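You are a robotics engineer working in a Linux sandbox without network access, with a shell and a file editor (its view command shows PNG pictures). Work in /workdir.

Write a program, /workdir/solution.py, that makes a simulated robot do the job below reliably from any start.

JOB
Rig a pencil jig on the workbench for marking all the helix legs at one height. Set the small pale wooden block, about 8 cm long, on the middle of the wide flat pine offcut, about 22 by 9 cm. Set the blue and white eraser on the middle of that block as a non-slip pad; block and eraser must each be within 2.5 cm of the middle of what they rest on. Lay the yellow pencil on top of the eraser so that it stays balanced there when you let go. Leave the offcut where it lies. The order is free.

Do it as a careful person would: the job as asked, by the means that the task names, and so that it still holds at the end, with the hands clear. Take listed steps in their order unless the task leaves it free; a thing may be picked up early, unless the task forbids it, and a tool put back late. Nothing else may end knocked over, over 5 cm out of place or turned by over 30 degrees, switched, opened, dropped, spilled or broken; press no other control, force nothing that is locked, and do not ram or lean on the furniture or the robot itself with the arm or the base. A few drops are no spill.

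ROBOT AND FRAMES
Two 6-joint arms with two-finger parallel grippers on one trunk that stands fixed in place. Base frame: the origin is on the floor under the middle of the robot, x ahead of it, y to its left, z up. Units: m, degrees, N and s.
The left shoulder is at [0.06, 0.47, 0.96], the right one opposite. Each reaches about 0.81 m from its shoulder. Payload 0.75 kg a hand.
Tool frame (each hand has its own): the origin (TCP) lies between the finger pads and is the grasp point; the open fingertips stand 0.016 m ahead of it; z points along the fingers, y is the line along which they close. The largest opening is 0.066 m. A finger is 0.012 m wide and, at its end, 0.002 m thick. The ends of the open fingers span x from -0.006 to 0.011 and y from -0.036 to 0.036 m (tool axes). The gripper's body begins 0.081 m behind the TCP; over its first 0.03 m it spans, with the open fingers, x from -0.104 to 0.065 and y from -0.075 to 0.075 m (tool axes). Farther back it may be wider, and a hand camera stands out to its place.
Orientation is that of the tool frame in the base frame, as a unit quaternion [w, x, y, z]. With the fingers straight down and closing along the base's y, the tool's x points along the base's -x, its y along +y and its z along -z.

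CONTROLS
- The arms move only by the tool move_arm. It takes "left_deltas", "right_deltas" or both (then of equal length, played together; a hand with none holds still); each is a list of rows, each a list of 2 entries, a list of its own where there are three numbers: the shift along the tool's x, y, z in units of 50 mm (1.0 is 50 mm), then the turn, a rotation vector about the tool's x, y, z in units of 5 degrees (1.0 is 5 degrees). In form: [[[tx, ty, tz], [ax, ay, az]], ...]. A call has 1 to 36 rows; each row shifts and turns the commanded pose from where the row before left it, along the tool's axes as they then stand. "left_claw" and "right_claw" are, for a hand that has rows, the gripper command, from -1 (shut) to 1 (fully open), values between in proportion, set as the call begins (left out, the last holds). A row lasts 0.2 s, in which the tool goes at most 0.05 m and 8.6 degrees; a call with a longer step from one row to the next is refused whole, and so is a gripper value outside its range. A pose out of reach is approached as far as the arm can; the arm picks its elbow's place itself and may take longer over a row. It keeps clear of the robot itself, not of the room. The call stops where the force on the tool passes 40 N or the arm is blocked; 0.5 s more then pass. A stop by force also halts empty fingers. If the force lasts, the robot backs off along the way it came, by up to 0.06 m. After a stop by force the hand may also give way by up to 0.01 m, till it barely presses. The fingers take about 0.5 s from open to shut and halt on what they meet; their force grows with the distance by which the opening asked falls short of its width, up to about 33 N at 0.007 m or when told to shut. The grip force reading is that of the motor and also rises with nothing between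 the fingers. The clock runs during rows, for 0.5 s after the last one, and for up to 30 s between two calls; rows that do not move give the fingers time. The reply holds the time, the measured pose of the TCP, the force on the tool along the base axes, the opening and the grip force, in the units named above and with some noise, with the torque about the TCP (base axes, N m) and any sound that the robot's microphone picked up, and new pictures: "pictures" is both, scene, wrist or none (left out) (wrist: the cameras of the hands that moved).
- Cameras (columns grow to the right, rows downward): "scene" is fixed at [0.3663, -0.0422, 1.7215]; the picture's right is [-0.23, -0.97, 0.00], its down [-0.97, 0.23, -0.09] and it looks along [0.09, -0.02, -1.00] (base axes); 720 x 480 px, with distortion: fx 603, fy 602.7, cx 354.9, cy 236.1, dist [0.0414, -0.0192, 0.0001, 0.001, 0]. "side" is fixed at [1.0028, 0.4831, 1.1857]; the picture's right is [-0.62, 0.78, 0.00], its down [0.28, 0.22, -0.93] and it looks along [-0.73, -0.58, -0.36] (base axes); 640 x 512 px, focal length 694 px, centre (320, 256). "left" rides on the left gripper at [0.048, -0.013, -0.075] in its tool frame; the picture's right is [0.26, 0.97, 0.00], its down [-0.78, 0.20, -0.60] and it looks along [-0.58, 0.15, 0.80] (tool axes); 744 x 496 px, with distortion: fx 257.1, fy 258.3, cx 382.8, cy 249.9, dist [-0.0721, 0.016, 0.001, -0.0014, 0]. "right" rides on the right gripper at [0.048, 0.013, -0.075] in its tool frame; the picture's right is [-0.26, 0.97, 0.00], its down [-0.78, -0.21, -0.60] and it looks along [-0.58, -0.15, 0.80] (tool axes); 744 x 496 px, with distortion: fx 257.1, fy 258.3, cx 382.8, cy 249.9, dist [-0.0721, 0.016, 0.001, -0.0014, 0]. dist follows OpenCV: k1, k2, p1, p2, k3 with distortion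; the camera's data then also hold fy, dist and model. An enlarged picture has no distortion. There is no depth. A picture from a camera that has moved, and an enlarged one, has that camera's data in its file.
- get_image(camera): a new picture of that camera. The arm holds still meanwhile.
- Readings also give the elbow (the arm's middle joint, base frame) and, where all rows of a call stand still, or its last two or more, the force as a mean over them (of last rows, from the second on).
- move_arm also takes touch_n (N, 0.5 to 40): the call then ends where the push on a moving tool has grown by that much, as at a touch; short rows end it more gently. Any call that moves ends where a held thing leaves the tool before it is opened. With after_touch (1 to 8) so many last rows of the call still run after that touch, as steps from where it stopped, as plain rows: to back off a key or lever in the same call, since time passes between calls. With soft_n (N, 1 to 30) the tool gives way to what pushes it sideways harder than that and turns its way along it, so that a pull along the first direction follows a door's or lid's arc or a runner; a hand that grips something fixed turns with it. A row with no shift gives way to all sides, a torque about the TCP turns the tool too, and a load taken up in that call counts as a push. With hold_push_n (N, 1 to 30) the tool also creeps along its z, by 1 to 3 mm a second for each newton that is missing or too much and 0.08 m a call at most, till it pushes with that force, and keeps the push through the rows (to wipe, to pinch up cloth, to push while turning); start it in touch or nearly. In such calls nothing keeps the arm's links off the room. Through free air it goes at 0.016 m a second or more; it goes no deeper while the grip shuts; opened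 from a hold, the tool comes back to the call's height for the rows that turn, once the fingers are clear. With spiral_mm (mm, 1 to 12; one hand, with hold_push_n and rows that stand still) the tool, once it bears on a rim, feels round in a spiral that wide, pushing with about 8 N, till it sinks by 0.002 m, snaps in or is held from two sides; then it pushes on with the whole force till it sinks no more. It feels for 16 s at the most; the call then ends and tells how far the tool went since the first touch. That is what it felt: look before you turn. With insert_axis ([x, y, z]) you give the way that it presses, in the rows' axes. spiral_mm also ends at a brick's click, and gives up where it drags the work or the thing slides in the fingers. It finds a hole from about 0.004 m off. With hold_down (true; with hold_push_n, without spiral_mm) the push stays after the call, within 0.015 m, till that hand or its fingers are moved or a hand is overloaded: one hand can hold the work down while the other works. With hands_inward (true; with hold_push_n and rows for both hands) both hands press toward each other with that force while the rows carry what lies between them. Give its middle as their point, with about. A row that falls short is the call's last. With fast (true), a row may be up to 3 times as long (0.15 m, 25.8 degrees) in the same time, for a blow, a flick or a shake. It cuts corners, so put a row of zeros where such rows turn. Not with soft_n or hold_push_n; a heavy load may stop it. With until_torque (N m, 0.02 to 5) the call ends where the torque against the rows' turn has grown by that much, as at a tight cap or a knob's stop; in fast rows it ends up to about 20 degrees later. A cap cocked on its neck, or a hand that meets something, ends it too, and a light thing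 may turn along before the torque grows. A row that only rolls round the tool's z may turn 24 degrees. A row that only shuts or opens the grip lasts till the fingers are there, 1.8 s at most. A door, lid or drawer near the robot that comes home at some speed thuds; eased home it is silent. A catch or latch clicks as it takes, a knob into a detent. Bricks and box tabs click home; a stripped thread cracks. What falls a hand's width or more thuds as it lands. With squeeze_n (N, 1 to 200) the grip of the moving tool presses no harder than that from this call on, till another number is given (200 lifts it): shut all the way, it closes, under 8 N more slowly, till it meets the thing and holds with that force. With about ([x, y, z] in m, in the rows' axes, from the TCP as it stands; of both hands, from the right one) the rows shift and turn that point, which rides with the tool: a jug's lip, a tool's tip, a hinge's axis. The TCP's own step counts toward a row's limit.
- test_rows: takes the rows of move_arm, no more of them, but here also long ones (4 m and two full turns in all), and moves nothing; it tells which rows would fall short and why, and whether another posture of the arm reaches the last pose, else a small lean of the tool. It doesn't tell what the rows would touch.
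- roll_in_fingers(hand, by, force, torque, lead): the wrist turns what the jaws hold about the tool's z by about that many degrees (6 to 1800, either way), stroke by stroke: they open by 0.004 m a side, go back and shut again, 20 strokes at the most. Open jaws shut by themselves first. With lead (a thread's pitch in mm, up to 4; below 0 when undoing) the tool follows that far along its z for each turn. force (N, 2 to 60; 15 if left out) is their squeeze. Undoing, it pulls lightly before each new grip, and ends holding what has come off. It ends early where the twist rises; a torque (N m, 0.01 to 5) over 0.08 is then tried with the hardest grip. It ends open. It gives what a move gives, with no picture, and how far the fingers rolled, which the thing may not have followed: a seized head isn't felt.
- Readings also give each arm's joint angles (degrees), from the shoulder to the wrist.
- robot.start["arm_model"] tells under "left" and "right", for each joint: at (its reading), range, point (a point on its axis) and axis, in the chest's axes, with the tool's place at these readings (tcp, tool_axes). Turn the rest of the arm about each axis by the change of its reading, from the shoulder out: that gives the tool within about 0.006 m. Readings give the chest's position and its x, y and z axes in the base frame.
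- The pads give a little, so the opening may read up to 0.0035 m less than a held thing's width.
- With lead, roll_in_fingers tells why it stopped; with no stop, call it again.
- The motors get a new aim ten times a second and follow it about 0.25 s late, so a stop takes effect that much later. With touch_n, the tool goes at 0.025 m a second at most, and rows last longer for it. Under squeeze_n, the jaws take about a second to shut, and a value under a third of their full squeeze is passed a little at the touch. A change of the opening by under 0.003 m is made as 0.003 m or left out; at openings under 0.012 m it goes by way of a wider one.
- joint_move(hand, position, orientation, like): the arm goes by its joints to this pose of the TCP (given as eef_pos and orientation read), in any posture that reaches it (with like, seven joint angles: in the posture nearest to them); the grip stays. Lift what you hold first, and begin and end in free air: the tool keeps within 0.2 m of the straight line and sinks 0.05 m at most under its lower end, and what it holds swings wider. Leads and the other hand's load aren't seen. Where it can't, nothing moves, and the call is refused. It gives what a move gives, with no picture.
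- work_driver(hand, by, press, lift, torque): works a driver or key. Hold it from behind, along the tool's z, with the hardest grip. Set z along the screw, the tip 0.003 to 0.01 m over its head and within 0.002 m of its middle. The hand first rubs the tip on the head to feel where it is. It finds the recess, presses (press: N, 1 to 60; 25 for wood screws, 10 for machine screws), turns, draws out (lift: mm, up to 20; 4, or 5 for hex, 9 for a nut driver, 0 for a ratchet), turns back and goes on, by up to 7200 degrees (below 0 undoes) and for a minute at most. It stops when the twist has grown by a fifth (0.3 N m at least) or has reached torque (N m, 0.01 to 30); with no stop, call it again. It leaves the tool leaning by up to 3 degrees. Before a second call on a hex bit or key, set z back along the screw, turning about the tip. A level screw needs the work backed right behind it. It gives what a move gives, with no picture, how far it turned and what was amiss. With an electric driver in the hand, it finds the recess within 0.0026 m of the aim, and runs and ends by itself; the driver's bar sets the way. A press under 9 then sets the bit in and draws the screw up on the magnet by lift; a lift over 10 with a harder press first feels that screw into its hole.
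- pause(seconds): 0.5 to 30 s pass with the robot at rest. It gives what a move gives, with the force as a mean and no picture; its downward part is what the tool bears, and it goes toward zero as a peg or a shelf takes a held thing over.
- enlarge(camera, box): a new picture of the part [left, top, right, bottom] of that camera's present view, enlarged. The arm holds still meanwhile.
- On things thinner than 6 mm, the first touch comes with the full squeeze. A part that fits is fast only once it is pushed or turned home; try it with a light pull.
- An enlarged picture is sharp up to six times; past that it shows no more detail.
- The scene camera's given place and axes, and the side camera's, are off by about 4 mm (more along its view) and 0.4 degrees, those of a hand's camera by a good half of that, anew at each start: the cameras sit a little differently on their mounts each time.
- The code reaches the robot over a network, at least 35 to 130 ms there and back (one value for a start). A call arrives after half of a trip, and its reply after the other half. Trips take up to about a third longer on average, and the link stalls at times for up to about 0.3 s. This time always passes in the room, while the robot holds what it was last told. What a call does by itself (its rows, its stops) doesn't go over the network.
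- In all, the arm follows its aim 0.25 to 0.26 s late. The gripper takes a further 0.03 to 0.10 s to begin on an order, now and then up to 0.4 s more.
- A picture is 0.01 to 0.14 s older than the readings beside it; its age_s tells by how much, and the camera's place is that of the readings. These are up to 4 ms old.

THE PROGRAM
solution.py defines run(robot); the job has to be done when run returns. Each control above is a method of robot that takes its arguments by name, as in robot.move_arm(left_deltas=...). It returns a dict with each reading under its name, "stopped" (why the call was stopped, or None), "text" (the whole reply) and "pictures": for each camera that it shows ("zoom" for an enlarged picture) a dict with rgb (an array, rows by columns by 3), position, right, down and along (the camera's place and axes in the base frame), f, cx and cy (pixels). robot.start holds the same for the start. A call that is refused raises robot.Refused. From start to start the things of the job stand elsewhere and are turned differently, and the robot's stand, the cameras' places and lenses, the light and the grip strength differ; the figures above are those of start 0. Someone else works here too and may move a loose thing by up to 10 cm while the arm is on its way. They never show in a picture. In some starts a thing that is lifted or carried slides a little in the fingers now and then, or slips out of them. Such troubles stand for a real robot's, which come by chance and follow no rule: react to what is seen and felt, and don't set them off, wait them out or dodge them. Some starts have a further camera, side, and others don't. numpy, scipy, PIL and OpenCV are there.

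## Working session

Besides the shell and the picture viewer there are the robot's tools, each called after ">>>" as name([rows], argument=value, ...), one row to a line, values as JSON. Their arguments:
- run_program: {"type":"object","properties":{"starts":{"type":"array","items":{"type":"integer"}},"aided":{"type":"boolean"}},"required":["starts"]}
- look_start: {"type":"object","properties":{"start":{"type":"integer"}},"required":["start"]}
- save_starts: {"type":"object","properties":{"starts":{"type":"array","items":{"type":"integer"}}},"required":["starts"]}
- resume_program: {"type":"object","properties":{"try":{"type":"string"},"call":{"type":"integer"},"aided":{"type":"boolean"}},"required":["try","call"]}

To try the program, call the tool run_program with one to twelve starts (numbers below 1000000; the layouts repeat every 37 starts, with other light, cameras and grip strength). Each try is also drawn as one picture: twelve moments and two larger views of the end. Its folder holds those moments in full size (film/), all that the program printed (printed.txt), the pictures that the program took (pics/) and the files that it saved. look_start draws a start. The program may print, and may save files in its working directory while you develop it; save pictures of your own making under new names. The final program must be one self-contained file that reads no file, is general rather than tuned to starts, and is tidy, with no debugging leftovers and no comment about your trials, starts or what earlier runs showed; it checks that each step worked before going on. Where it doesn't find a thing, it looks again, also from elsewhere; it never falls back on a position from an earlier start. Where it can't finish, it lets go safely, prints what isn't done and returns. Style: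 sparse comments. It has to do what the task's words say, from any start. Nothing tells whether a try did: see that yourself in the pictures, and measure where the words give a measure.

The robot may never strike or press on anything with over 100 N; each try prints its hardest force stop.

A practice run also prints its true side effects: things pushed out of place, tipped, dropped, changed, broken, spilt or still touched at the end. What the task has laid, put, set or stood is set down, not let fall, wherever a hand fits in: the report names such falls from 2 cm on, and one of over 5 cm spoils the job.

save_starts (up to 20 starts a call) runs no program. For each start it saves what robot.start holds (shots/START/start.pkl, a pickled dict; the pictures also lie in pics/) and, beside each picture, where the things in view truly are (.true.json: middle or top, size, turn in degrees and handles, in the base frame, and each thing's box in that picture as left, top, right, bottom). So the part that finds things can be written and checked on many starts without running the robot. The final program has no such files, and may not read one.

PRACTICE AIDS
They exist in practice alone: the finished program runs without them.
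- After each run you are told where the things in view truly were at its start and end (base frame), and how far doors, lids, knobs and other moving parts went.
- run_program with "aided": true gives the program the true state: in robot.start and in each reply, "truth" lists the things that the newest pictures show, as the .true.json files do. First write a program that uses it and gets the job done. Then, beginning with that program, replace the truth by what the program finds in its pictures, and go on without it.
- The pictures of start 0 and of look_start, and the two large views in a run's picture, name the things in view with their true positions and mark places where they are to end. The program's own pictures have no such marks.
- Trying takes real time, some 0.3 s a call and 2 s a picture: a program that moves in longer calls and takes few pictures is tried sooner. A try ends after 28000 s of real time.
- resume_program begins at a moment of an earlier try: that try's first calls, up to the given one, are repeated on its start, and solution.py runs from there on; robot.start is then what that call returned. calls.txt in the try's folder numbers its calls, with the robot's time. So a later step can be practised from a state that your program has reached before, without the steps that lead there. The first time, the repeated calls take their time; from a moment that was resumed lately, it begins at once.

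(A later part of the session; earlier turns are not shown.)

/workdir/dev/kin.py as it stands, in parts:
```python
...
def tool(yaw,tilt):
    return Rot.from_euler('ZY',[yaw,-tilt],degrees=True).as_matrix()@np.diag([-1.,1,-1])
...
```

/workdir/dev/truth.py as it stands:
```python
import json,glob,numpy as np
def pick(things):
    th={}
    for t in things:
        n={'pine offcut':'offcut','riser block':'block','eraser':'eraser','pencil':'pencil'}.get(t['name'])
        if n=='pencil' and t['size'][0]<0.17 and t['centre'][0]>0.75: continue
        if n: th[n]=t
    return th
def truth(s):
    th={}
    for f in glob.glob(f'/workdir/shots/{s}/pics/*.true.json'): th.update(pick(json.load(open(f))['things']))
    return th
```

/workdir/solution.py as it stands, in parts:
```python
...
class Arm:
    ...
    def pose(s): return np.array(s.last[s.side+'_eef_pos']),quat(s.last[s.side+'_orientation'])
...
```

```bash
mkdir -p /workdir/src; cd /workdir/src; cat > 00_head.py <<'E'
"""Rigs the pencil jig: block on the offcut, eraser on the block, yellow pencil on the eraser."""
from collections import namedtuple
from dataclasses import dataclass, replace

import cv2
import numpy as np
from scipy.spatial.transform import Rotation

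BENCH_Z = 0.80
SIZES = {"offcut": (0.220, 0.089, 0.019), "block": (0.076, 0.038, 0.038),
         "eraser": (0.062, 0.022, 0.012), "pencil": (0.180, 0.008, 0.007)}
STEPS = (("block", "offcut"), ("eraser", "block"), ("pencil", "eraser"))
SIDES = ("left", "right")
UP = np.array([0.0, 0.0, 1.0])


class Retry(Exception):
    """A step didn't work out; the bench has to be looked over again."""


def turn_z(degrees):
    c, s = np.cos(np.radians(degrees)), np.sin(np.radians(degrees))
    return np.array([[c, -s, 0.0], [s, c, 0.0], [0.0, 0.0, 1.0]])


def wrap(degrees, period=360.0):
    return (degrees + period / 2) % period - period / 2


@dataclass
class Thing:
    name: str
    centre: np.ndarray
    yaw: float
    size: np.ndarray

    @property
    def top(self):
        return self.centre[2] + self.size[2] / 2

    @property
    def foot(self):
        return self.centre[2] - self.size[2] / 2

    def local(self, points):
        return (points - self.centre) @ turn_z(self.yaw)

    def world(self, points):
        return points @ turn_z(self.yaw).T + self.centre

    def distance(self, points, dims=3):
        """Signed distance to the thing's box (dims=3) or its footprint (dims=2)."""
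        d = (np.abs(self.local(points)) - self.size / 2)[..., :dims]
        return np.linalg.norm(np.maximum(d, 0), axis=-1) + np.minimum(d.max(axis=-1), 0)

E
cat > 30_arm.py <<'E'

# ---------------------------------------------------------------- arms

UPPER_ARM, FOREARM, HAND = 0.3059, 0.300, 0.1997
SHOULDERS = {"left": np.array([0.06, 0.47, 0.96]), "right": np.array([0.06, -0.47, 0.96])}
TOOL_IN_WRIST = np.array([[0.0, 0.0, 1.0], [0.0, 1.0, 0.0], [-1.0, 0.0, 0.0]])
OPEN = 0.066
# Degrees by which each joint's aim has to lead it to overcome friction, going up and going down.
LEAD = np.array([[0.22, 0.60, 0.45, 0.20, 0.25, 0.15], [-0.22, -1.35, -0.65, -0.20, -0.25, -0.15]])


def tool_axes(heading, tilt):
    """Fingers closing level, leaning from straight down by tilt toward heading."""
    h, t = np.broadcast_arrays(np.radians(heading), np.radians(tilt))
    x = np.stack([-np.cos(t) * np.cos(h), -np.cos(t) * np.sin(h), -np.sin(t)], -1)
    y = np.stack([-np.sin(h), np.cos(h), 0 * h], -1)
    return np.stack([x, y, np.cross(x, y)], -1)


def joints(side, position, axes):
    """Joint angles (degrees) for a tool pose, and the wrist's distance from the shoulder."""
    wrist = position - HAND * axes[..., 2] - SHOULDERS[side]
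    reach = np.linalg.norm(wrist, axis=-1)
    swing = np.arctan2(wrist[..., 1], wrist[..., 0])
    bend = np.arccos(np.clip((reach ** 2 - UPPER_ARM ** 2 - FOREARM ** 2) / (2 * UPPER_ARM * FOREARM), -1, 1))
    dip = -np.arcsin(wrist[..., 2] / reach) - np.arctan2(FOREARM * np.sin(bend), UPPER_ARM + FOREARM * np.cos(bend))
    forearm = tool_axes(np.degrees(swing), 90 - np.degrees(dip + bend)) @ TOOL_IN_WRIST.T
    m = np.swapaxes(forearm, -1, -2) @ axes @ TOOL_IN_WRIST.T
    roll = np.arctan2(m[..., 1, 0], -m[..., 2, 0])
    pitch = np.arccos(np.clip(m[..., 0, 0], -1, 1))
    spin = np.arctan2(m[..., 0, 1], m[..., 0, 2])
    return np.degrees(np.stack([swing, dip, bend, roll, pitch, spin], -1)), reach


def tool_pose(side, q):
    upper = Rotation.from_euler("ZY", q[:2], degrees=True).as_matrix()
    forearm = Rotation.from_euler("ZY", [q[0], q[1] + q[2]], degrees=True).as_matrix()
    axes = forearm @ Rotation.from_euler("XYX", q[3:], degrees=True).as_matrix() @ TOOL_IN_WRIST
    return SHOULDERS[side] + UPPER_ARM * upper[:, 0] + FOREARM * forearm[:, 0] + HAND * axes[:, 2], axes


def heading_of(axes):
    return np.degrees(np.arctan2(-axes[0, 1], axes[1, 1]))


class Arm:
    """Drives one arm so that its readings, not just its aim, arrive at a pose."""

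    def __init__(self, robot, side):
        self.robot, self.side = robot, side
        self.read(robot.start)
        self.aim = (self.position, self.axes)
        self.lead = LEAD.copy()
        self.holding = None

    def read(self, reply):
        self.reply = reply
        self.position = np.array(reply[self.side + "_eef_pos"], float)
        self.axes = Rotation.from_quat(np.roll(reply[self.side + "_orientation"], -1)).as_matrix()
        self.width = reply[self.side + "_grip_width"]
        self.q = joints(self.side, self.position, self.axes)[0]

    def lag(self):
        return joints(self.side, *self.aim)[0] - self.q

    def send(self, poses, rest=1, **options):
        rows = []
        for position, axes in poses:
            turn = Rotation.from_matrix(self.aim[1].T @ axes).as_rotvec(degrees=True)
            rows.append([(self.aim[1].T @ (position - self.aim[0]) / 0.05).tolist(), (turn / 5).tolist()])
            self.aim = (position, axes)
        rows += [[[0.0] * 3, [0.0] * 3]] * rest
        while rows:
            self.read(self.robot.move_arm(**{self.side + "_deltas": rows[:36]}, **options))
            rows = rows[36:]
            if self.reply["stopped"]:
                self.aim = (self.position, self.axes)
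                return False
        return True

    def line(self, position, axes, step):
        """Joint angles along a way that keeps the wrist within reach and a held thing level."""
        start, end = heading_of(self.axes), heading_of(axes)
        lean = turn_z(-start) @ self.axes
        change = Rotation.from_matrix(lean.T @ turn_z(-end) @ axes).as_rotvec()
        s = np.linspace(0, 1, 200)[:, None]
        frames = (Rotation.from_euler("z", start + s * (end - start), degrees=True)
                  * Rotation.from_matrix(lean) * Rotation.from_rotvec(s * change)).as_matrix()
        points = self.position + s * (position - self.position)
        fingers = frames[:, :2, 2]
        points[:, :2] += HAND * (fingers - fingers[0] - s * (fingers[-1] - fingers[0]))
        q = joints(self.side, points, frames)[0]
        effort = np.maximum(np.linalg.norm(np.diff(points, axis=0), axis=1) / step,
                            np.abs(np.diff(q, axis=0)).max(axis=1) / 6)
        effort = np.maximum(effort, (abs(end - start) + np.degrees(np.linalg.norm(change))) / 199 / 5)
        done = np.r_[0, np.cumsum(effort)]
        marks = np.linspace(0, done[-1], int(done[-1]) + 2)[1:]
        return q[np.minimum(np.searchsorted(done, marks), 199)]

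    def move(self, position, axes, step=0.025, **options):
        """One pass toward a pose, each joint's aim leading by its friction. False if it was stopped."""
        start, before, lead, poses = self.q, self.q, self.lag(), []
        for q in self.line(position, axes, step):
            change = q - before
            wanted = np.where(change > 0, np.maximum(self.lead[0], lead), np.minimum(self.lead[1], lead))
            lead = lead + (wanted - lead) * np.clip(np.abs(change) / 0.1, 0, 1)
            poses.append(tool_pose(self.side, q + lead))
            before = q
        return self.send(poses, **options)

    def go(self, position, axes, tolerance=0.012, step=0.025):
        for _ in range(6):
            free = self.move(position, axes, step)
            self.check_hold()
            if free and np.linalg.norm(position - self.position) < tolerance:
                return
            step = min(step, 0.01)
        raise Retry(f"the {self.side} arm doesn't get to its place")

    def grip(self, width, **options):
        self.send([], rest=5, **{self.side + "_claw": float(np.clip(2 * width / OPEN - 1, -1, 1))}, **options)

    def check_hold(self):
        if self.holding is not None and self.width < 0.4 * self.holding.size[1]:
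            name, self.holding = self.holding.name, None
            raise Retry(f"the {name} slipped out of the fingers")

    def lower(self, position, axes, step=0.002):
        """Creeps down to position. True if something bore the hand up on the way."""
        level, short = self.position[2], 0.0
        while level > position[2] + 1e-4:
            level = max(level - step, position[2])
            self.move(np.r_[position[:2], max(level, self.position[2] - step)], axes)
            self.check_hold()
            short = self.position[2] - level
            log("  lower", self.side, (self.position - position).round(4), "short %.4f" % short, self.lag().round(2), self.reply[self.side + "_wrist_force"])
            if short > 0.003 or self.reply["stopped"]:
                return True
        return False

E
cat > 40_plan.py <<'E'

# ---------------------------------------------------------------- planning

TILTS = np.arange(10.0, 53.0, 3.0)
HEADINGS = np.arange(-135.0, 136.0, 7.5)
HOVER = 0.04
SKEW = {"block": 25.0, "eraser": 30.0, "pencil": 35.0}
RELAY_COST = 6.0
Grasp = namedtuple("Grasp", "side heading tilt depth opening")


def grasp_offset(heading, tilt, tip_height, name):
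    """From the middle of a thing's underside to the TCP, with the fingertips tip_height above it."""
    h, t = np.broadcast_arrays(np.radians(heading), np.radians(tilt))
    rise = tip_height + 0.016 * np.cos(t) + 0.011 * np.sin(t)
    contact = min(SIZES[name][2] / 2, 0.012) + tip_height
    back = np.minimum((rise - contact) * np.tan(t), 0.016 * np.sin(t) - 0.0025 * np.cos(t))
    return np.stack([-back * np.cos(h), -back * np.sin(h), rise], -1)


def hand_points(opening):
    """Points on the outside of the fingers and the gripper's body, in the tool frame."""
    points = []
    for sign in (-1, 1):
        for back in (0.0, 0.012, 0.025, 0.04, 0.06, 0.08):
            for x in (-0.006 - 0.15 * back, 0.011 + 0.15 * back):
                for thick in (0.0, 0.003 + 0.4 * back):
                    points.append((x, sign * (opening / 2 + thick), 0.016 - back))
    points += [(x, y, z) for x in (-0.104, -0.04, 0.0, 0.04) for y in np.linspace(-0.075, 0.075, 7) for z in (-0.081,)]
    points += [(x, y, z) for x in (0.04, 0.065) for y in np.linspace(-0.075, 0.075, 7) for z in (-0.081, -0.111)]
    return np.array(points)


def pose_cost(side, position, heading, tilt, opening, obstacles):
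    """How awkward it is to have the hand there; infinite where it can't be done."""
    axes = tool_axes(heading, tilt)
    q, reach = joints(side, position + HOVER / 2 * UP, axes)
    roll, pitch, spin = np.abs(q[..., 3]), q[..., 4], np.abs(q[..., 5])
    cost = (np.maximum(reach - 0.54, 0) / 0.02) ** 2 + (np.maximum(30 - pitch, 0) / 12) ** 2
    cost += (roll / 60) ** 2 + (np.maximum(spin - 90, 0) / 40) ** 2
    cost[(reach > 0.585) | (reach < 0.25) | (roll > 85) | (pitch < 12) | (pitch > 115) | (spin > 150)] = np.inf
    usable = np.isfinite(cost)
    if obstacles and usable.any():
        shape = cost.shape
        points = (np.broadcast_to(position, shape + (3,))[usable][:, None]
                  + hand_points(opening) @ np.swapaxes(np.broadcast_to(axes, shape + (3, 3))[usable], 1, 2))
        gap = np.min([thing.distance(points).min(axis=1) for thing in obstacles], axis=0)
        cost[usable] += np.where(gap < 0.001, np.inf, (np.maximum(0.012 - gap, 0) / 0.004) ** 2)
    return cost


def grips(name):
    """Ways to hold a thing: fingertip height over its underside, opening and cost."""
    return {"block": [(0.010, 0.066, 0.0), (0.017, 0.062, 0.7), (0.024, 0.060, 2.0)],
            "eraser": [(0.002, 0.056, 0.0), (0.002, 0.042, 1.0), (0.002, 0.034, 3.0)],
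            "pencil": [(0.0005, 0.036, 0.0), (0.0005, 0.022, 1.5)]}[name]


def tilt_cost(tilt):
    return ((tilt - 22) / 16) ** 2 + (np.maximum(tilt - 43, 0) / 5) ** 2


def sweep_cost(thing, skews, obstacles):
    """The fingers turn a thing that they take askew; it needs room for that."""
    cost = (skews / SKEW[thing.name] * 2.2) ** 2
    ends = np.array([(x, y, 0) for x in np.linspace(-0.5, 0.5, 7) for y in (-0.5, 0.5)]) * thing.size
    for i, skew in enumerate(skews):
        swept = replace(thing, yaw=thing.yaw + skew).world(ends)
        if skew and any(o.top > thing.foot + 0.002 and o.distance(swept, 2).min() < 0.003 for o in obstacles):
            cost[i] += 4
    return cost


class Planner:
    """Chooses arm, lean and heading for moving one thing, by way of a spot on the bench if need be."""

    def __init__(self, things, name, base, bare):
        self.name, self.things, self.base, self.bare = name, things, things[base], bare
        self.others = [thing for key, thing in things.items() if key != name]
        self.relays = None

    def stack_cost(self, yaw):
        """How well the things still to come can be laid along a thing that lies at this yaw."""
        if self.name == "pencil":
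            return np.zeros_like(yaw)
        heading, tilt = HEADINGS[:, None], TILTS[None]
        spot = self.base.centre * [1, 1, 0] + (BENCH_Z + 0.069) * UP + grasp_offset(heading, tilt, 0.0, "pencil")
        best = np.inf
        for side in SIDES:
            cost = (pose_cost(side, spot, heading, tilt, OPEN, []) + tilt_cost(tilt)).min(axis=1)
            if "pencil" in self.things:
                reach = np.linalg.norm((self.things["pencil"].centre - SHOULDERS[side])[:2])
                cost += RELAY_COST * (reach > 0.69)
            best = np.minimum(best, (cost + self.crossing_cost("pencil", HEADINGS - yaw[:, None])).min(axis=1))
        return np.minimum(best, 30.0) * (1.0 if self.name == "eraser" else 0.6)

    @staticmethod
    def crossing_cost(name, angle):
        return {"block": 0.5, "eraser": 2.5, "pencil": 8.0}[name] * np.sin(np.radians(angle)) ** 2

    def final_costs(self, side, tilts, tip_height):
        """Cost of setting the thing on its base, by heading and tilt."""
        heading, tilt = HEADINGS[:, None], tilts[None]
        spot = np.r_[self.base.centre[:2], self.base.top] + grasp_offset(heading, tilt, tip_height, self.name)
        others = [thing for thing in self.others if thing.top > self.base.top + 0.002]
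        return (pose_cost(side, spot, heading, tilt, OPEN, others)
                + (self.crossing_cost(self.name, HEADINGS - self.base.yaw) + self.stack_cost(HEADINGS))[:, None])

    def free_spots(self):
        """Bare places on the bench, as rows of x, y and heading, with a cost for being cramped."""
        x, y, heading = np.meshgrid(np.arange(0.43, 0.66, 0.025), np.arange(-0.3, 0.31, 0.025), HEADINGS[::2])
        spots = np.c_[x.ravel(), y.ravel(), heading.ravel()]
        length, width, _ = SIZES[self.name]
        outline = np.array([(u * length, v * width, 0) for u in np.linspace(-0.5, 0.5, 9) for v in (-0.5, 0.5)])
        points = outline @ np.swapaxes(Rotation.from_euler("z", spots[:, 2:], degrees=True).as_matrix(), 1, 2)
        points += spots[:, None] * [1, 1, 0]
        gap = np.min([thing.distance(points, 2).min(axis=1) for thing in self.others], axis=0)
        gap = np.minimum(gap, self.bare(points).min(axis=1))
        roomy = gap > 0.018
        return spots[roomy], (np.maximum(0.04 - gap[roomy], 0) / 0.012) ** 2

    def spot_costs(self, side, spots, tilts, tip_height):
        heading, tilt = spots[:, 2:], tilts[None]
        position = (spots * [1, 1, 0] + BENCH_Z * UP)[:, None] + grasp_offset(heading, tilt, tip_height, self.name)
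        return pose_cost(side, position, heading, tilt, grips(self.name)[0][1], self.others)

    def relay_spots(self):
        """Free spots, each with the cost of bringing the thing from there to its base."""
        if self.relays is None:
            spots, cramped = self.free_spots()
            tip_height, tilts, onward = grips(self.name)[0][0], TILTS[::2], np.full(len(spots), np.inf)
            for side in SIDES:
                final = self.final_costs(side, tilts, tip_height).min(axis=0) + tilt_cost(tilts)
                good = np.isfinite(final)
                for flip in (0, 180) if good.any() else ():
                    turned = np.c_[spots[:, :2], wrap(spots[:, 2] + flip)]
                    costs = self.spot_costs(side, turned, tilts[good], tip_height) + final[good]
                    onward = np.minimum(onward, costs.min(axis=1))
            self.relays = spots, np.minimum(onward, 100.0) + cramped + RELAY_COST
        return self.relays

    def destination(self, side, tilt, tip_height):
        """Where to go with the thing in hand: cost, middle of its underside, heading, and whether final."""
        tilts = np.array([tilt])
        final = self.final_costs(side, tilts, tip_height)[:, 0]
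        best = (final.min(), np.r_[self.base.centre[:2], self.base.top], HEADINGS[final.argmin()], True)
        if best[0] > RELAY_COST:
            spots, onward = self.relay_spots()
            keep = onward <= min(best[0], onward.min(initial=np.inf) + 15)
            if not np.isfinite(self.spot_costs(side, spots[keep], tilts, tip_height)).any():
                keep = onward < best[0]
            costs = self.spot_costs(side, spots[keep], tilts, tip_height)[:, 0] + onward[keep]
            if len(costs) and costs.min() < best[0]:
                x, y, heading = spots[keep][costs.argmin()]
                best = (costs.min(), np.array([x, y, BENCH_Z]), heading, False)
        return best

    def grasp(self):
        thing = self.things[self.name]
        skews = np.linspace(-1, 1, 11) * SKEW[self.name]
        turning = np.tile(sweep_cost(thing, skews, self.others), 2)[:, None]
        heading, tilt = wrap(thing.yaw + np.r_[skews, skews + 180])[:, None], TILTS[None]
        around = [other for other in self.others if other.top > thing.foot + 0.002]
        options = []
        for side in SIDES:
            for tip_height, opening, extra in grips(self.name):
                spot = np.r_[thing.centre[:2], thing.foot] + grasp_offset(heading, tilt, tip_height, self.name)
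                costs = pose_cost(side, spot, heading, tilt, opening, around) + turning + tilt_cost(tilt) + extra
                costs[np.abs(heading[:, 0]) > 150] = np.inf
                options += [(costs[i, j], Grasp(side, heading[i, 0], TILTS[j], tip_height, opening))
                            for j, i in enumerate(costs.argmin(axis=0)) if np.isfinite(costs[i, j])]
        best, onward = (np.inf, None), {}
        for cost, grasp in sorted(options):
            key = (grasp.side, grasp.tilt)
            if cost < best[0] and key not in onward:
                onward[key] = self.destination(grasp.side, grasp.tilt, grasp.depth)[0]
                best = min(best, (cost + onward[key], grasp), key=lambda option: option[0])
        self.cost = best[0]
        return best[1]

E
cat > ../dev/lib.py <<'E'
import glob,sys,types
def load(parts):
    src=''.join(open(f).read() for f in sorted(glob.glob('/workdir/src/*.py')) if f.split('/')[-1][:2] in parts)
    m=types.ModuleType('sol');sys.modules['sol']=m;m.log=lambda *a:None
    open('/workdir/dev/_sol.py','w').write(src)
    exec(compile(src,'/workdir/dev/_sol.py','exec'),m.__dict__);return m
E
cat > ../dev/plantest.py <<'E'
from lib import load
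from truth import *
import time,sys
S=load(['00','30','40'])
bare=lambda p: np.minimum(p[...,0]-0.39,0.70-p[...,0])
for s in range(37):
    th=truth(s)
    if s==12: th['pencil']=dict(centre=[.6,.29,.803],yaw=90)
    T={n:S.Thing(n,np.array(t['centre']),t['yaw'],np.array(S.SIZES[n])) for n,t in th.items()}
    o=f'{s:2d}';t0=time.time()
    for n,b in S.STEPS:
        o+=' | '
        for k in range(3):
            P=S.Planner(T,n,b,bare);g=P.grasp()
            if g is None: o+='NONE';break
            c,spot,h,final=P.destination(g.side,g.tilt,g.depth)
            sk=S.wrap(g.heading-T[n].yaw,180)
            t=T[n];pp=np.r_[t.centre[:2],t.foot]+S.grasp_offset(g.heading,g.tilt,g.depth,n)
            d1=S.joints(g.side,pp,S.tool_axes(g.heading,g.tilt))[1];d2=S.joints(g.side,spot+S.grasp_offset(h,g.tilt,g.depth,n),S.tool_axes(h,g.tilt))[1]
            o+=f"{g.side[0].upper()} t{g.tilt:.0f} s{sk:.0f} {d1*100:.0f}>{d2*100:.0f} h{h:.0f}"+(f' c{P.cost:.0f}' if final else ' => ')
            T[n]=S.Thing(n,spot+[0,0,t.size[2]/2],h,t.size)
            if final:break
    print(o,f'{time.time()-t0:.0f}s')
E
cd ../dev; python3 -c "
from lib import load; import kin, numpy as np
S=load(['00','30'])
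p=np.array([.5,.1,.9]);R=S.tool_axes(-60,30);print(np.abs(R-kin.tool(-60,30)).max(),S.joints('left',p,R),kin.ik('left',p,R),S.tool_pose('left',S.joints('left',p,R)[0])[0],S.heading_of(R))
"; python3 plantest.py
```

```text
2.220446049250313e-16 (array([-36.01165841, -47.96230096,  70.34719894, -17.96821215,
        41.21894198,  34.78419727]), np.float64(0.4952806337456386)) (array([-36.01165841, -47.96230096,  70.34719894, -17.96821215,
        41.21894198,  34.78419727]), np.float64(0.4952806337456386)) [0.5 0.1 0.9] -59.99999999999999
 0 | R t43 s5 55>55 h30 c6 | R t43 s0 44>55 h30 c8 | L t37 s0 50>55 h0 c4 3s
 1 | R t37 s0 52>55 h38 c6 | R t37 s0 38>55 h38 c10 | L t19 s0 52>53 h-105 => R t40 s-7 54>54 h38 c2 2s
 2 | R t25 s0 54>54 h120 => L t37 s0 55>48 h-15 c2 | R t22 s0 51>55 h120 => L t37 s0 55>47 h-22 c1 | L t19 s0 41>54 h-22 c0 4s
 3 | R t43 s5 55>54 h75 c5 | R t37 s12 48>55 h75 c6 | L t31 s0 41>54 h-82 c2 2s
 4 | L t34 s-10 56>46 h-15 c3 | L t19 s0 53>51 h-15 c0 | L t22 s0 44>51 h-15 c0 0s
 5 | L t34 s-10 56>46 h-45 c3 | R t28 s0 48>54 h90 => L t28 s0 54>48 h-38 c0 | L t19 s0 41>52 h-38 c0 1s
 6 | L t19 s0 52>46 h-15 c0 | R t28 s0 48>54 h90 => L t28 s0 54>44 h-22 c0 | L t19 s0 37>47 h-22 c0 2s
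 7 | L t40 s-10 56>50 h22 c5 | R t28 s0 51>54 h90 => L t25 s6 54>52 h22 c1 | L t19 s0 45>54 h22 c0 2s
 8 | R t43 s0 48>56 h30 c8 | R t46 s12 56>56 h30 c11 | L t40 s0 46>56 h-8 c7 3s
 9 | L t46 s-15 58>50 h22 c9 | R t40 s12 56>53 h90 => L t22 s0 54>53 h15 c0 | L t22 s0 46>53 h15 c0 0s
10 | L t40 s-10 56>47 h-15 c6 | L t40 s-18 56>47 h-15 c5 | L t22 s0 42>53 h-15 c0 1s
11 | R t46 s5 54>57 h38 c12 | R t22 s0 42>55 h120 => L t40 s0 54>55 h-38 c6 | L t40 s0 37>56 h-38 c4 4s
12 | L t19 s0 53>46 h45 c0 | R t22 s0 47>54 h90 => L t22 s0 54>46 h45 c0 | L t13 s14 55>47 h45 c2 1s
13 | R t46 s5 56>57 h45 c13 | R t46 s0 54>58 h38 c11 | L t34 s0 45>56 h8 c4 2s
14 | R t19 s0 51>53 h105 => L t43 s0 54>55 h-38 c4 | R t40 s12 56>54 h120 => L t40 s0 54>56 h-38 c4 | L t40 s0 38>56 h-38 c4 5s
15 | R t43 s10 57>52 h105 => L t34 s5 54>47 h-22 c1 | L t22 s0 55>51 h-22 c5 | L t22 s0 40>52 h-22 c0 1s
16 | R t37 s5 55>47 h22 c2 | R t19 s0 36>53 h22 c0 | R t40 s28 56>46 h22 c6 1s
17 | L t37 s-5 55>52 h-30 c3 | R t34 s6 54>53 h75 => L t31 s0 54>54 h-30 c1 | L t31 s0 45>54 h-30 c1 1s
18 | R t34 s5 55>54 h38 c6 | R t34 s0 52>54 h38 c7 | L t19 s0 48>54 h-120 => R t46 s0 58>51 h30 c7 3s
19 | R t37 s5 55>51 h38 c6 | R t28 s0 45>54 h38 c7 | R t46 s-28 58>49 h30 c10 2s
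20 | L t37 s-10 55>50 h-22 c3 | R t28 s0 53>54 h90 => L t28 s0 54>53 h-30 c0 | L t25 s0 43>54 h-30 c0 1s
21 | R t43 s0 43>56 h30 c8 | R t46 s6 55>56 h22 c10 | L t43 s21 56>56 h-8 c8 2s
22 | R t43 s10 56>52 h105 => L t43 s0 52>55 h-38 c4 | R t22 s0 52>55 h120 => L t43 s0 53>55 h-38 c5 | L t43 s0 50>55 h-38 c3 3s
23 | L t34 s-10 56>45 h-15 c3 | L t46 s-18 58>43 h-8 c10 | L t19 s0 45>51 h-8 c0 1s
24 | R t46 s10 56>54 h68 c7 | R t40 s-6 37>56 h68 c7 | L t31 s0 45>54 h-90 c2 2s
25 | R t46 s15 57>55 h90 c8 | R t37 s0 40>55 h75 c3 | L t34 s-7 55>54 h-98 c2 1s
26 | R t22 s0 51>55 h120 => L t40 s0 54>56 h-38 c4 | R t40 s6 55>54 h120 => L t40 s6 54>56 h-38 c5 | L t43 s7 44>55 h-38 c4 5s
27 | R t31 s0 53>54 h38 c5 | R t31 s0 40>54 h38 c7 | L t43 s0 49>56 h-38 c12 2s
28 | L t37 s-10 55>49 h-22 c3 | R t40 s6 55>53 h90 => L t22 s0 54>54 h-30 c0 | L t25 s0 50>53 h-30 c0 1s
29 | R t40 s0 47>55 h38 c8 | R t46 s12 57>54 h38 c14 | L t46 s-14 54>56 h-30 c12 2s
30 | L t46 s-15 57>48 h8 c8 | L t43 s-18 56>48 h8 c6 | L t22 s0 45>53 h8 c0 1s
31 | L t43 s-15 57>48 h-8 c6 | L t46 s-24 58>48 h-8 c11 | L t25 s0 39>54 h-8 c1 1s
32 | R t40 s5 56>53 h98 c4 | R t28 s12 44>55 h90 c10 | L t37 s-14 37>56 h-68 c6 2s
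33 | L t25 s0 53>54 h-22 c0 | R t43 s12 55>54 h105 => L t25 s0 54>54 h-30 c0 | L t25 s0 48>54 h-30 c0 1s
34 | L t19 s0 54>48 h-8 c0 | R t28 s0 53>54 h90 => L t28 s0 54>45 h-15 c1 | L t19 s0 43>48 h-15 c0 1s
35 | R t43 s0 45>56 h60 c6 | R t46 s12 55>56 h68 c8 | L t31 s0 44>55 h-90 c3 2s
36 | L t43 s-15 56>48 h15 c6 | R t28 s0 53>54 h90 => L t25 s6 54>52 h15 c1 | L t19 s0 42>53 h15 c0 1s
```

```bash
cd /workdir; df -h . | tail -1; cat > dev/aided_task.py <<'E'

class Job:
    def __init__(self, robot):
        self.robot = robot
        self.arms = {side: Arm(robot, side) for side in SIDES}
    def park(self, arm):
        sign = 1 if arm.side == "left" else -1
        if arm.position[2] < 0.93: arm.go(np.r_[arm.position[:2], 0.95], arm.axes, 0.02)
        arm.go(np.array([0.33, 0.52 * sign, 1.0]), tool_axes(0, 10), 0.03, step=0.04)
    def survey(self):
        r = self.robot.get_image(camera="scene")
        things = {}
        for t in r["truth"]:
            n = {'pine offcut':'offcut','riser block':'block','eraser':'eraser','pencil':'pencil'}.get(t['name'])
            if n and not (n == 'pencil' and t['size'][0] < 0.17):
                things[n] = Thing(n, np.array(t['centre']), t['yaw'], np.array(SIZES[n]))
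        log("survey", [(t.name, t.centre, t.yaw) for t in things.values()])
        p = r["pictures"]["scene"]
        c = np.array([p['right'], p['down'], p['along']]) @ (things['offcut'].centre - p['position'])
        u, v = p['f'] * c[0] / c[2] + p['cx'], p['f'] * c[1] / c[2] + p['cy']
        h = 0.14 * p['f'] / c[2]
        self.robot.enlarge(camera="scene", box=[int(max(0,u - h)), int(max(0,v - h)), int(min(720,u + h)), int(min(480,v + h))])
        return things
    def look(self, arm, tag):
        log("LOOK", tag)
        note(tag)
        self.robot.get_image(camera=arm.side)
    def transfer(self, things, name, base):
        planner = Planner(things, name, base, lambda p: np.minimum(p[...,0]-0.39,0.70-p[...,0]))
        g = planner.grasp(); arm = self.arms[g.side]; thing = things[name]
        log(name, g)
        axes = tool_axes(g.heading, g.tilt)
        goal = np.r_[thing.centre[:2], thing.foot] + grasp_offset(g.heading, g.tilt, g.depth, name)
        arm.grip(g.opening)
        arm.go(goal + 0.11 * UP - 0.03 * turn_z(g.heading)[:, 0], axes, step=0.04)
        self.look(arm, 'high')
        arm.go(goal + (HOVER+.01) * UP, axes, step=0.015)
        log("hover err", arm.position - goal)
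        self.look(arm, 'hover')
        arm.go(goal + 0.012 * UP, axes, step=0.008)
        self.look(arm, 'near')
        touched = arm.lower(goal - (0 if name == 'block' else 0.012) * UP, axes)
        if touched:
            arm.move(arm.position + g.depth * UP, axes)
            log("  eased", (arm.position - goal).round(4), arm.lag().round(2), arm.reply[arm.side + "_wrist_force"])
        self.look(arm, 'at')
        arm.grip(0, squeeze_n=20)
        log("  grip", arm.width, arm.reply[arm.side + "_grasp_force"], (arm.position - goal).round(4))
        arm.holding = thing
        arm.check_hold()
        _, spot, heading, final = planner.destination(g.side, g.tilt, g.depth)
        place = spot + grasp_offset(heading, g.tilt, g.depth, name)
        level = max(place[2] + HOVER, max(t.top for t in planner.others) + 0.05)
        arm.go(np.r_[goal[:2], level], axes, step=0.015)
        log("  lifted", arm.width, (arm.position - goal).round(4))
        self.look(arm, 'lifted')
        axes = tool_axes(heading, g.tilt)
        arm.go(np.r_[place[:2], level + 0.01], axes)
        arm.go(place + HOVER * UP, axes, step=0.01)
        log("  over", arm.width, (arm.position - place).round(4))
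        self.look(arm, 'over')
        if name == 'pencil': self.robot.get_image(camera='scene')
        arm.go(place + 0.012 * UP, axes, step=0.008)
        self.look(arm, 'overnear')
        arm.lower(place - 0.012 * UP, axes)
        arm.move(arm.position + 0.0005 * UP, axes)
        log("  eased", (arm.position - place).round(4), arm.lag().round(2), arm.reply[arm.side + "_wrist_force"])
        arm.holding = None
        arm.grip(max(g.opening, 0.05))
        self.look(arm, 'released')
        arm.go(arm.position + 0.06 * UP, axes, step=0.01)
        self.look(arm, 'left')
        self.park(arm)
        return final

def run(robot):
    robot = Recorder(robot)
    try:
        job = Job(robot)
        for arm in job.arms.values(): job.park(arm)
        for name, base in STEPS:
            for _ in range(4):
                try:
                    if job.transfer(job.survey(), name, base): break
                except Retry as e:
                    log("RETRY", e)
                    for arm in job.arms.values(): job.park(arm)
        job.survey()
    finally:
        robot.dump()
E
cat > dev/debug_tail.py <<'E'

import pickle as _pickle
np.set_printoptions(suppress=True, precision=4, linewidth=220)
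_NOTE = [None]
_NOW = [0.0, 0]
def log(*a): print("[%d %.0f]" % (_NOW[1], _NOW[0]), *a)
def note(x): _NOTE[0] = x
class Recorder:
    def __init__(self, robot):
        self._r = robot; self.start = robot.start; self.Refused = robot.Refused; self.calls = []
    def __getattr__(self, name):
        f = getattr(self._r, name)
        def call(**kw):
            r = f(**kw)
            _NOW[:] = r.get('time', _NOW[0]), _NOW[1] + 1
            e = {k: v for k, v in r.items() if k not in ('pictures', 'text')}
            e['pictures'] = {c: {k: v for k, v in p.items() if k != 'rgb'} for c, p in (r.get('pictures') or {}).items()}
            e['call'] = name; e['kw'] = kw; e['note'] = _NOTE[0]; _NOTE[0] = None
            if r.get('stopped'): log("STOPPED", r['stopped'])
            for line in r.get('text', '').split('\n'):
                if any(w in line.lower() for w in ('sound', 'hear', 'thud', 'microph', 'short')): log("TEXT", line)
            self.calls.append(e)
            return r
        return call
    def dump(self): _pickle.dump(self.calls, open('log.pkl', 'wb'))
E
cat src/00_head.py src/30_arm.py src/40_plan.py dev/aided_task.py dev/debug_tail.py > solution.py
```

```text
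/dev/vda        252G  1.7G   80G   3% /
```

>>> run_program(starts=[0,2], aided=true)

```text
start 0: the program crashed; ended at 158 s after 126 calls; force stops 0; side effects: pencil was dropped, not set down; picture: runs/005_start0/film.png
truly, at the start (base frame, m): riser block middle [0.606, -0.089, 0.819], turned 0.0 degrees; pine offcut middle [0.52, 0.04, 0.809], turned 0.0 degrees; eraser middle [0.558, -0.21, 0.806], turned 0.0 degrees; pencil middle [0.48, 0.195, 0.803], turned -130.0 degrees; first batten screw middle [0.73, -0.3, 0.817], turned to -0.0 degrees (shut 0.0, open 1800.0)
truly, at the end (base frame, m): riser block middle [0.519, 0.042, 0.838], turned 26.0 degrees; pine offcut middle [0.52, 0.04, 0.809], turned 0.0 degrees; eraser middle [0.52, 0.041, 0.863], turned 28.0 degrees; pencil middle [0.511, 0.099, 0.803], turned -172.0 degrees
truly, parts that move: first batten screw turns from 0 (shut) to 1800 (open) degrees: -0 at the start, -0 to -0 on the way, -0 at the end; second batten screw turns from 0 (shut) to 1800 (open) degrees: 1440 at the start, 1440 to 1440 on the way, 1440 at the end; second screw shank slides from 0 (shut) to 14 (open) mm: 11.2 at the start, 11.2 to 11.2 on the way, 11.2 at the end
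grip 0.0061 26.2 [ 0.0019 -0.0029 -0.003 ]
[99 124]   lifted 0.0061 [-0.0002 -0.0032  0.1087]
[99 124] LOOK lifted
[101 127] STOPPED stopped in row 10 (left hand): the held thing left the tool; the commanded pose is now the measured one
[101 127] TEXT heard: thud
[101 127] RETRY the pencil slipped out of the fingers
[104 132] survey [('block', array([0.519, 0.042, 0.838]), 26.0), ('offcut', array([0.52 , 0.04 , 0.809]), 0.0), ('eraser', array([0.52 , 0.041, 0.863]), 28.0), ('pencil', array([0.51 , 0.103, 0.803]), -171.0)]
[105 132] pencil Grasp(side='left', heading=np.float64(-19.0), tilt=np.float64(37.0), depth=0.0005, opening=0.022)
[107 138] LOOK high
[109 140] hover err [ 0.0005 -0.0001  0.0463]
[109 140] LOOK hover
[111 142] LOOK near
[113 143]   lower left [-0.0005  0.0007  0.0205] short 0.0001 [-0.27  1.1   0.14  0.09 -0.03 -0.15] [4.1, -3.4, 6.4]
[114 144]   lower left [-0.0004 -0.0005  0.0181] short -0.0003 [-0.21  1.02 -0.53  0.5  -0.09 -0.44] [-11.5, 13.7, 5.1]
[115 145]   lower left [ 0.     -0.0004  0.0165] short 0.0001 [ 0.05  1.04  0.35  0.22  0.   -0.06] [-0.1, -0.9, 5.2]
[116 146]   lower left [-0.0004  0.0005  0.0148] short 0.0004 [ 0.01  1.17 -0.46  0.54  0.16 -0.59] [-10.2, 11.6, 2.6]
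[117 147]   lower left [ 0.0012 -0.0011  0.0145] short 0.0021 [-0.14  1.21 -0.45  0.6  -0.05 -0.62] [-7.6, 8.6, 5.7]
[118 148]   lower left [ 0.0018 -0.0007  0.0142] short 0.0038 [-0.06  1.2   0.46 -1.7   0.38  1.78] [9.9, -12.2, 6.9]
[119 149]   eased [ 0.0028 -0.0002  0.0027] [-0.16  1.08 -0.7  -0.34  1.    0.24] [-7.2, 9.0, 2.7]
[119 149] LOOK at
[121 151]   grip 0.0 19.5 [0.0019 0.0009 0.002 ]
[121 151] RETRY the pencil slipped out of the fingers
[125 158] survey [('block', array([0.519, 0.042, 0.838]), 26.0), ('offcut', array([0.52 , 0.04 , 0.809]), 0.0), ('eraser', array([0.52 , 0.041, 0.863]), 28.0), ('pencil', array([0.511, 0.099, 0.803]), -172.0)]
Traceback (most recent call last):
  File "solution.py", line 459, in run
    if job.transfer(job.survey(), name, base): break
       ~~~~~~~~~~~~^^^^^^^^^^^^^^^^^^^^^^^^^^
  File "solution.py", line 405, in transfer
    g = planner.grasp(); arm = self.arms[g.side]; thing = things[name]
                                         ^^^^^^
AttributeError: 'NoneType' object has no attribute 'side'

start 2: the program ran to its end; ended at 268 s after 214 calls; force stops 0; side effects: none; picture: runs/005_start2/film.png
truly, at the start (base frame, m): riser block middle [0.504, -0.068, 0.819], turned 0.0 degrees; pine offcut middle [0.522, 0.103, 0.809], turned 40.0 degrees; eraser middle [0.598, -0.257, 0.806], turned 0.0 degrees; pencil middle [0.471, 0.292, 0.803], turned -158.0 degrees
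truly, at the end (base frame, m): riser block middle [0.53, 0.107, 0.838], turned 167.0 degrees; pine offcut middle [0.522, 0.103, 0.809], turned 40.0 degrees; eraser middle [0.534, 0.107, 0.863], turned 159.0 degrees; pencil middle [0.533, 0.112, 0.872], turned 160.0 degrees
truly, parts that move: first batten screw turns from 0 (shut) to 1800 (open) degrees: -0 at the start, -0 to -0 on the way, -0 at the end; second screw shank slides from 0 (shut) to 14 (open) mm: 11.2 at the start, 11.2 to 11.2 on the way, 11.2 at the end
77 230] LOOK hover
[179 232] LOOK near
[181 233]   lower left [-0.0005  0.0005  0.0227] short 0.0000 [-0.25  0.84  0.23  1.17  0.3  -0.72] [2.4, -1.2, 6.8]
[182 234]   lower left [ 0.001  -0.0013  0.0214] short 0.0007 [-0.14  0.78 -0.43  1.03 -0.26 -0.62] [-11.5, 7.9, 4.3]
[183 235]   lower left [-0.0001 -0.0007  0.0192] short 0.0005 [ 0.18  0.76  0.5   1.3  -0.16 -0.68] [-2.6, 0.6, 3.2]
[184 236]   lower left [0.0006 0.0003 0.0173] short 0.0006 [-0.09  0.74  0.58  1.45 -0.2  -1.07] [2.5, -2.3, 5.4]
[185 237]   lower left [-0.0004 -0.0005  0.0148] short 0.0001 [-0.16  0.71  0.52  1.49 -0.14 -1.16] [3.3, -1.8, 5.3]
[186 238]   lower left [-0.0003  0.0004  0.0124] short -0.0003 [ 0.12  0.78  0.19  0.86  0.11 -0.41] [-3.9, 2.8, 3.5]
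[187 239]   lower left [ 0.0004 -0.0006  0.0121] short 0.0014 [ 0.02  0.89 -0.33  0.86 -0.05 -0.76] [-12.1, 6.5, 6.3]
[188 240]   lower left [ 0.0012 -0.0019  0.012 ] short 0.0033 [-0.08  1.    0.65  0.75 -0.19 -0.59] [4.5, -3.2, 10.5]
[189 241]   eased [ 0.0013 -0.0024  0.0002] [-0.14  0.79 -0.19  0.65 -0.25 -0.51] [-13.5, 9.6, 4.1]
[189 241] LOOK at
[191 243]   grip 0.0068 18.9 [ 0.0021 -0.0039  0.    ]
[192 246]   lifted 0.0068 [ 0.     -0.0016  0.109 ]
[192 246] LOOK lifted
[195 250]   over 0.0068 [-0.0009 -0.0007  0.0393]
[195 250] LOOK over
[198 252] LOOK overnear
[200 253]   lower left [-0.0007  0.0011  0.0188] short -0.0022 [-0.18 -0.15  0.6   0.68 -0.67 -0.63] [9.0, -5.6, 5.0]
[201 254]   lower left [-0.0005 -0.0027  0.0195] short 0.0005 [ 0.06  0.39 -0.68  0.4  -0.22 -0.29] [-15.7, 12.7, -1.6]
[202 255]   lower left [-0.0004  0.0007  0.0159] short -0.0011 [ 0.01  0.44  0.53  0.89 -0.01 -0.4 ] [-0.1, -1.0, 4.5]
[203 256]   lower left [0.0001 0.0011 0.0131] short -0.0019 [-0.28  0.34  0.24  0.76 -0.   -0.42] [5.2, -3.6, 5.1]
[204 257]   lower left [-0.0004 -0.003   0.0144] short 0.0014 [-0.2   0.5  -0.29  0.44 -0.11 -0.35] [-10.4, 8.9, 2.0]
[205 258]   lower left [-0.     -0.0011  0.0129] short 0.0019 [ 0.14  0.03  0.59  0.75 -0.18 -0.05] [7.8, -7.2, 5.6]
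[206 259]   lower left [ 0.0009 -0.0011  0.0121] short 0.0031 [ 0.11  0.45  0.62  0.9   0.12 -0.21] [9.9, -10.0, 9.3]
[207 260]   eased [ 0.0014 -0.0006  0.0006] [-0.09  0.6  -0.68  0.71  0.3  -0.21] [-18.1, 16.1, -1.2]
[208 262] LOOK released
[210 264] LOOK left
[213 268] survey [('block', array([0.53 , 0.107, 0.838]), 167.0), ('offcut', array([0.522, 0.103, 0.809]), 40.0), ('eraser', array([0.534, 0.107, 0.863]), 159.0), ('pencil', array([0.533, 0.112, 0.872]), 160.0)]
```

```bash
cd /workdir; head -n 75 runs/005_start0/printed.txt | grep -v LOOK | cut -c1-150
```

```text
[3 7] survey [('block', array([ 0.606, -0.089,  0.819]), 0.0), ('offcut', array([0.52 , 0.04 , 0.809]), 0.0), ('eraser', array([ 0.558, -0.21 ,  0.806
[4 7] block Grasp(side='right', heading=np.float64(5.0), tilt=np.float64(43.0), depth=0.01, opening=0.066)
[8 15] hover err [ 0.0014 -0.0006  0.0506]
[12 18]   lower right [-0.001  -0.0012  0.008 ] short -0.0011 [ 0.13  0.02  0.7  -0.66 -0.28  0.63] [0.6, -0.6, 3.0]
[13 19]   lower right [-0.0007 -0.0017  0.0027] short -0.0044 [-0.05  0.18  0.88 -0.85 -0.81  0.82] [-2.4, -1.6, 3.6]
[14 20]   lower right [-0.0002 -0.0002  0.0019] short -0.0032 [ 0.07 -1.53  0.64 -0.88 -0.31  0.95] [13.2, 14.0, -4.3]
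[15 21]   lower right [ 0.0016 -0.      0.0056] short 0.0025 [ 0.24 -1.14 -0.36 -0.65  0.13  0.51] [-5.6, -6.4, -4.0]
[16 22]   lower right [-0.001   0.0003  0.0028] short 0.0017 [ 0.17 -1.17  0.34  0.13 -0.22 -0.26] [13.0, 11.4, -2.5]
[17 23]   lower right [ 0.001  -0.0013 -0.0029] short -0.0029 [ 0.05  0.2  -0.22 -0.18 -0.06  0.22] [-16.6, -14.4, 4.7]
[19 26]   grip 0.0374 17.5 [ 0.0029 -0.0007 -0.0016]
[20 28]   lifted 0.0374 [-0.0003 -0.0002  0.0489]
[23 31]   over 0.0374 [ 0.0004 -0.0008  0.0356]
[27 34]   lower right [-0.001   0.0006  0.0145] short -0.0027 [ 0.12  0.12  0.59 -0.57 -0.45  0.73] [3.5, 4.7, 4.6]
[28 35]   lower right [ 0.0009 -0.0001  0.0137] short -0.0015 [ 0.11  0.12 -0.1  -0.19 -0.25  0.2 ] [-13.9, -20.1, 2.8]
[29 36]   lower right [-0.0001 -0.0002  0.011 ] short -0.0022 [-0.1  -1.7   0.86  0.2  -0.77  0.08] [5.6, 8.0, -3.7]
[30 37]   lower right [-0.0002 -0.0002  0.011 ] short -0.0002 [-0.2  -1.82  1.19 -0.47 -1.34  0.62] [7.6, 12.0, -4.1]
[31 38]   lower right [0.0007 0.0013 0.0103] short 0.0011 [-0.21 -0.18  0.92  0.24 -0.49  0.09] [6.0, 10.0, 4.2]
[32 39]   lower right [0.001  0.0013 0.0105] short 0.0033 [-0.24  0.55 -0.28  0.49  0.24 -0.38] [-13.7, -18.0, 4.8]
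[33 40]   eased [ 0.0012  0.0015 -0.0014] [-0.23  0.55 -0.72  0.65  0.48 -0.67] [-14.3, -19.8, 4.2]
[40 50] survey [('block', array([0.519, 0.042, 0.838]), 26.0), ('offcut', array([0.52 , 0.04 , 0.809]), 0.0), ('eraser', array([ 0.558, -0.21 ,  0.806
[41 50] eraser Grasp(side='right', heading=np.float64(0.0), tilt=np.float64(43.0), depth=0.002, opening=0.056)
[45 59] hover err [ 0.0022 -0.0001  0.0505]
[49 62]   lower right [0.0009 0.0002 0.0221] short 0.0004 [-0.14  0.54 -0.31 -0.73  0.27  0.85] [-11.6, -9.1, 4.4]
[50 63]   lower right [-0.0001  0.0007  0.0189] short -0.0008 [ 0.05  0.37  0.64 -0.86 -0.43  0.55] [-0.2, 0.5, 4.0]
[51 64]   lower right [0.0001 0.     0.0169] short -0.0008 [-0.17  0.43  0.75 -1.28 -0.37  0.72] [1.7, 2.6, 4.7]
[52 65]   lower right [-0.0004 -0.0004  0.014 ] short -0.0017 [ 0.06  0.47  0.58 -0.78 -0.19  0.28] [1.4, 1.9, 5.0]
[53 66]   lower right [0.0018 0.0016 0.0141] short 0.0004 [ 0.13  0.4  -0.35 -0.17  0.39 -0.09] [-10.6, -8.8, 5.4]
[54 67]   lower right [-0.0006 -0.0004  0.0112] short -0.0005 [ 0.09  0.33  0.48 -0.19  0.16  0.13] [3.2, 1.4, 3.8]
[55 68]   lower right [-0.0009 -0.0004  0.0105] short 0.0008 [-0.16  0.76  0.56 -1.38 -0.66  1.74] [-4.1, -0.6, 8.1]
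[56 69]   lower right [0.0006 0.0015 0.0109] short 0.0032 [-0.16  1.03  0.53 -1.32 -0.2   1.6 ] [-3.0, 0.3, 9.8]
[57 70]   eased [-0.0002  0.0026  0.0004] [ 0.01 -1.43 -0.67  0.51  0.1  -0.72] [1.0, -1.9, -6.3]
[59 73]   grip 0.0211 18.8 [0.0006 0.0034 0.0022]
[60 75]   lifted 0.0211 [ 0.0009 -0.0002  0.0948]
[63 80]   over 0.0211 [ 0.0004 -0.0012  0.0362]
[67 82]   lower right [-0.0003 -0.001   0.0135] short -0.0042 [-0.03 -1.55  0.59  0.43 -0.44  0.03] [12.3, 18.5, -1.1]
[68 83]   lower right [0.0016 0.0008 0.0185] short 0.0028 [ 0.1  -1.57 -0.29  0.19 -0.38 -0.27] [-4.9, -6.6, -3.6]
[69 84]   lower right [ 0.0001 -0.0012  0.0173] short 0.0036 [ 0.11 -1.56  0.77  0.06 -0.54  0.05] [9.5, 11.5, -2.9]
[70 85]   eased [ 0.0006 -0.0029  0.0027] [-0.01 -1.83  0.95 -0.6  -0.98  0.61] [12.0, 17.0, -2.3]
[76 94] survey [('block', array([0.519, 0.042, 0.838]), 26.0), ('offcut', array([0.52 , 0.04 , 0.809]), 0.0), ('eraser', array([0.52 , 0.041, 0.863]),
[77 94] pencil Grasp(side='left', heading=np.float64(50.0), tilt=np.float64(37.0), depth=0.0005, opening=0.036)
[81 104] hover err [ 0.0006 -0.0002  0.049 ]
[85 107]   lower left [ 0.0001 -0.0019  0.0232] short 0.0000 [-0.15  0.76 -0.32  0.42  0.09 -0.4 ] [-12.9, 16.5, 2.8]
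[86 108]   lower left [-0.0001 -0.0012  0.0212] short 0.0000 [ 0.12  0.71  0.66  0.66 -0.25 -0.54] [3.0, -4.4, 5.4]
[87 109]   lower left [0.0006 0.0002 0.0194] short 0.0002 [ 0.02  0.79  0.64  0.81 -0.08 -0.83] [3.5, -4.3, 5.4]
[88 110]   lower left [0.0002 0.0001 0.0163] short -0.0009 [-0.17  0.54  0.77  0.6  -0.19 -0.74] [-0.5, 0.0, 4.1]
[89 111]   lower left [-0.0015 -0.0003  0.0148] short -0.0004 [-0.02  0.17  0.75  0.42 -0.3  -0.89] [2.2, -4.6, 2.9]
[90 112]   lower left [-0.0005 -0.0001  0.0139] short 0.0007 [-0.11  0.71  0.79  0.72 -0.42 -0.62] [1.2, -2.9, 5.1]
[91 113]   lower left [-0.0005  0.0008  0.0113] short 0.0001 [-0.19  0.68  0.74  0.82 -0.53 -0.34] [-1.3, 1.6, 5.4]
[92 114]   lower left [-0.0001  0.0008  0.0082] short -0.0010 [-0.12  0.51  0.32  0.36 -0.6  -0.66] [-8.4, 8.4, 4.2]
[93 115]   lower left [ 0.001  -0.0021  0.0084] short 0.0012 [ 0.05  0.53 -0.03  0.46 -0.67 -0.72] [-13.1, 14.7, 2.8]
[94 116]   lower left [ 0.0021 -0.0025  0.0077] short 0.0025 [-0.16  0.55  0.77  0.2  -0.34  0.06] [2.4, -2.5, 6.6]
[95 117]   lower left [ 0.0015 -0.0018  0.008 ] short 0.0048 [ 0.14  0.71  0.95 -0.51  0.38  0.38] [7.1, -5.8, 5.1]
[96 118]   eased [ 0.0014 -0.0023 -0.0022] [ 0.03  0.67  0.01  0.42 -0.19 -0.57] [-9.2, 8.5, 2.8]
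```

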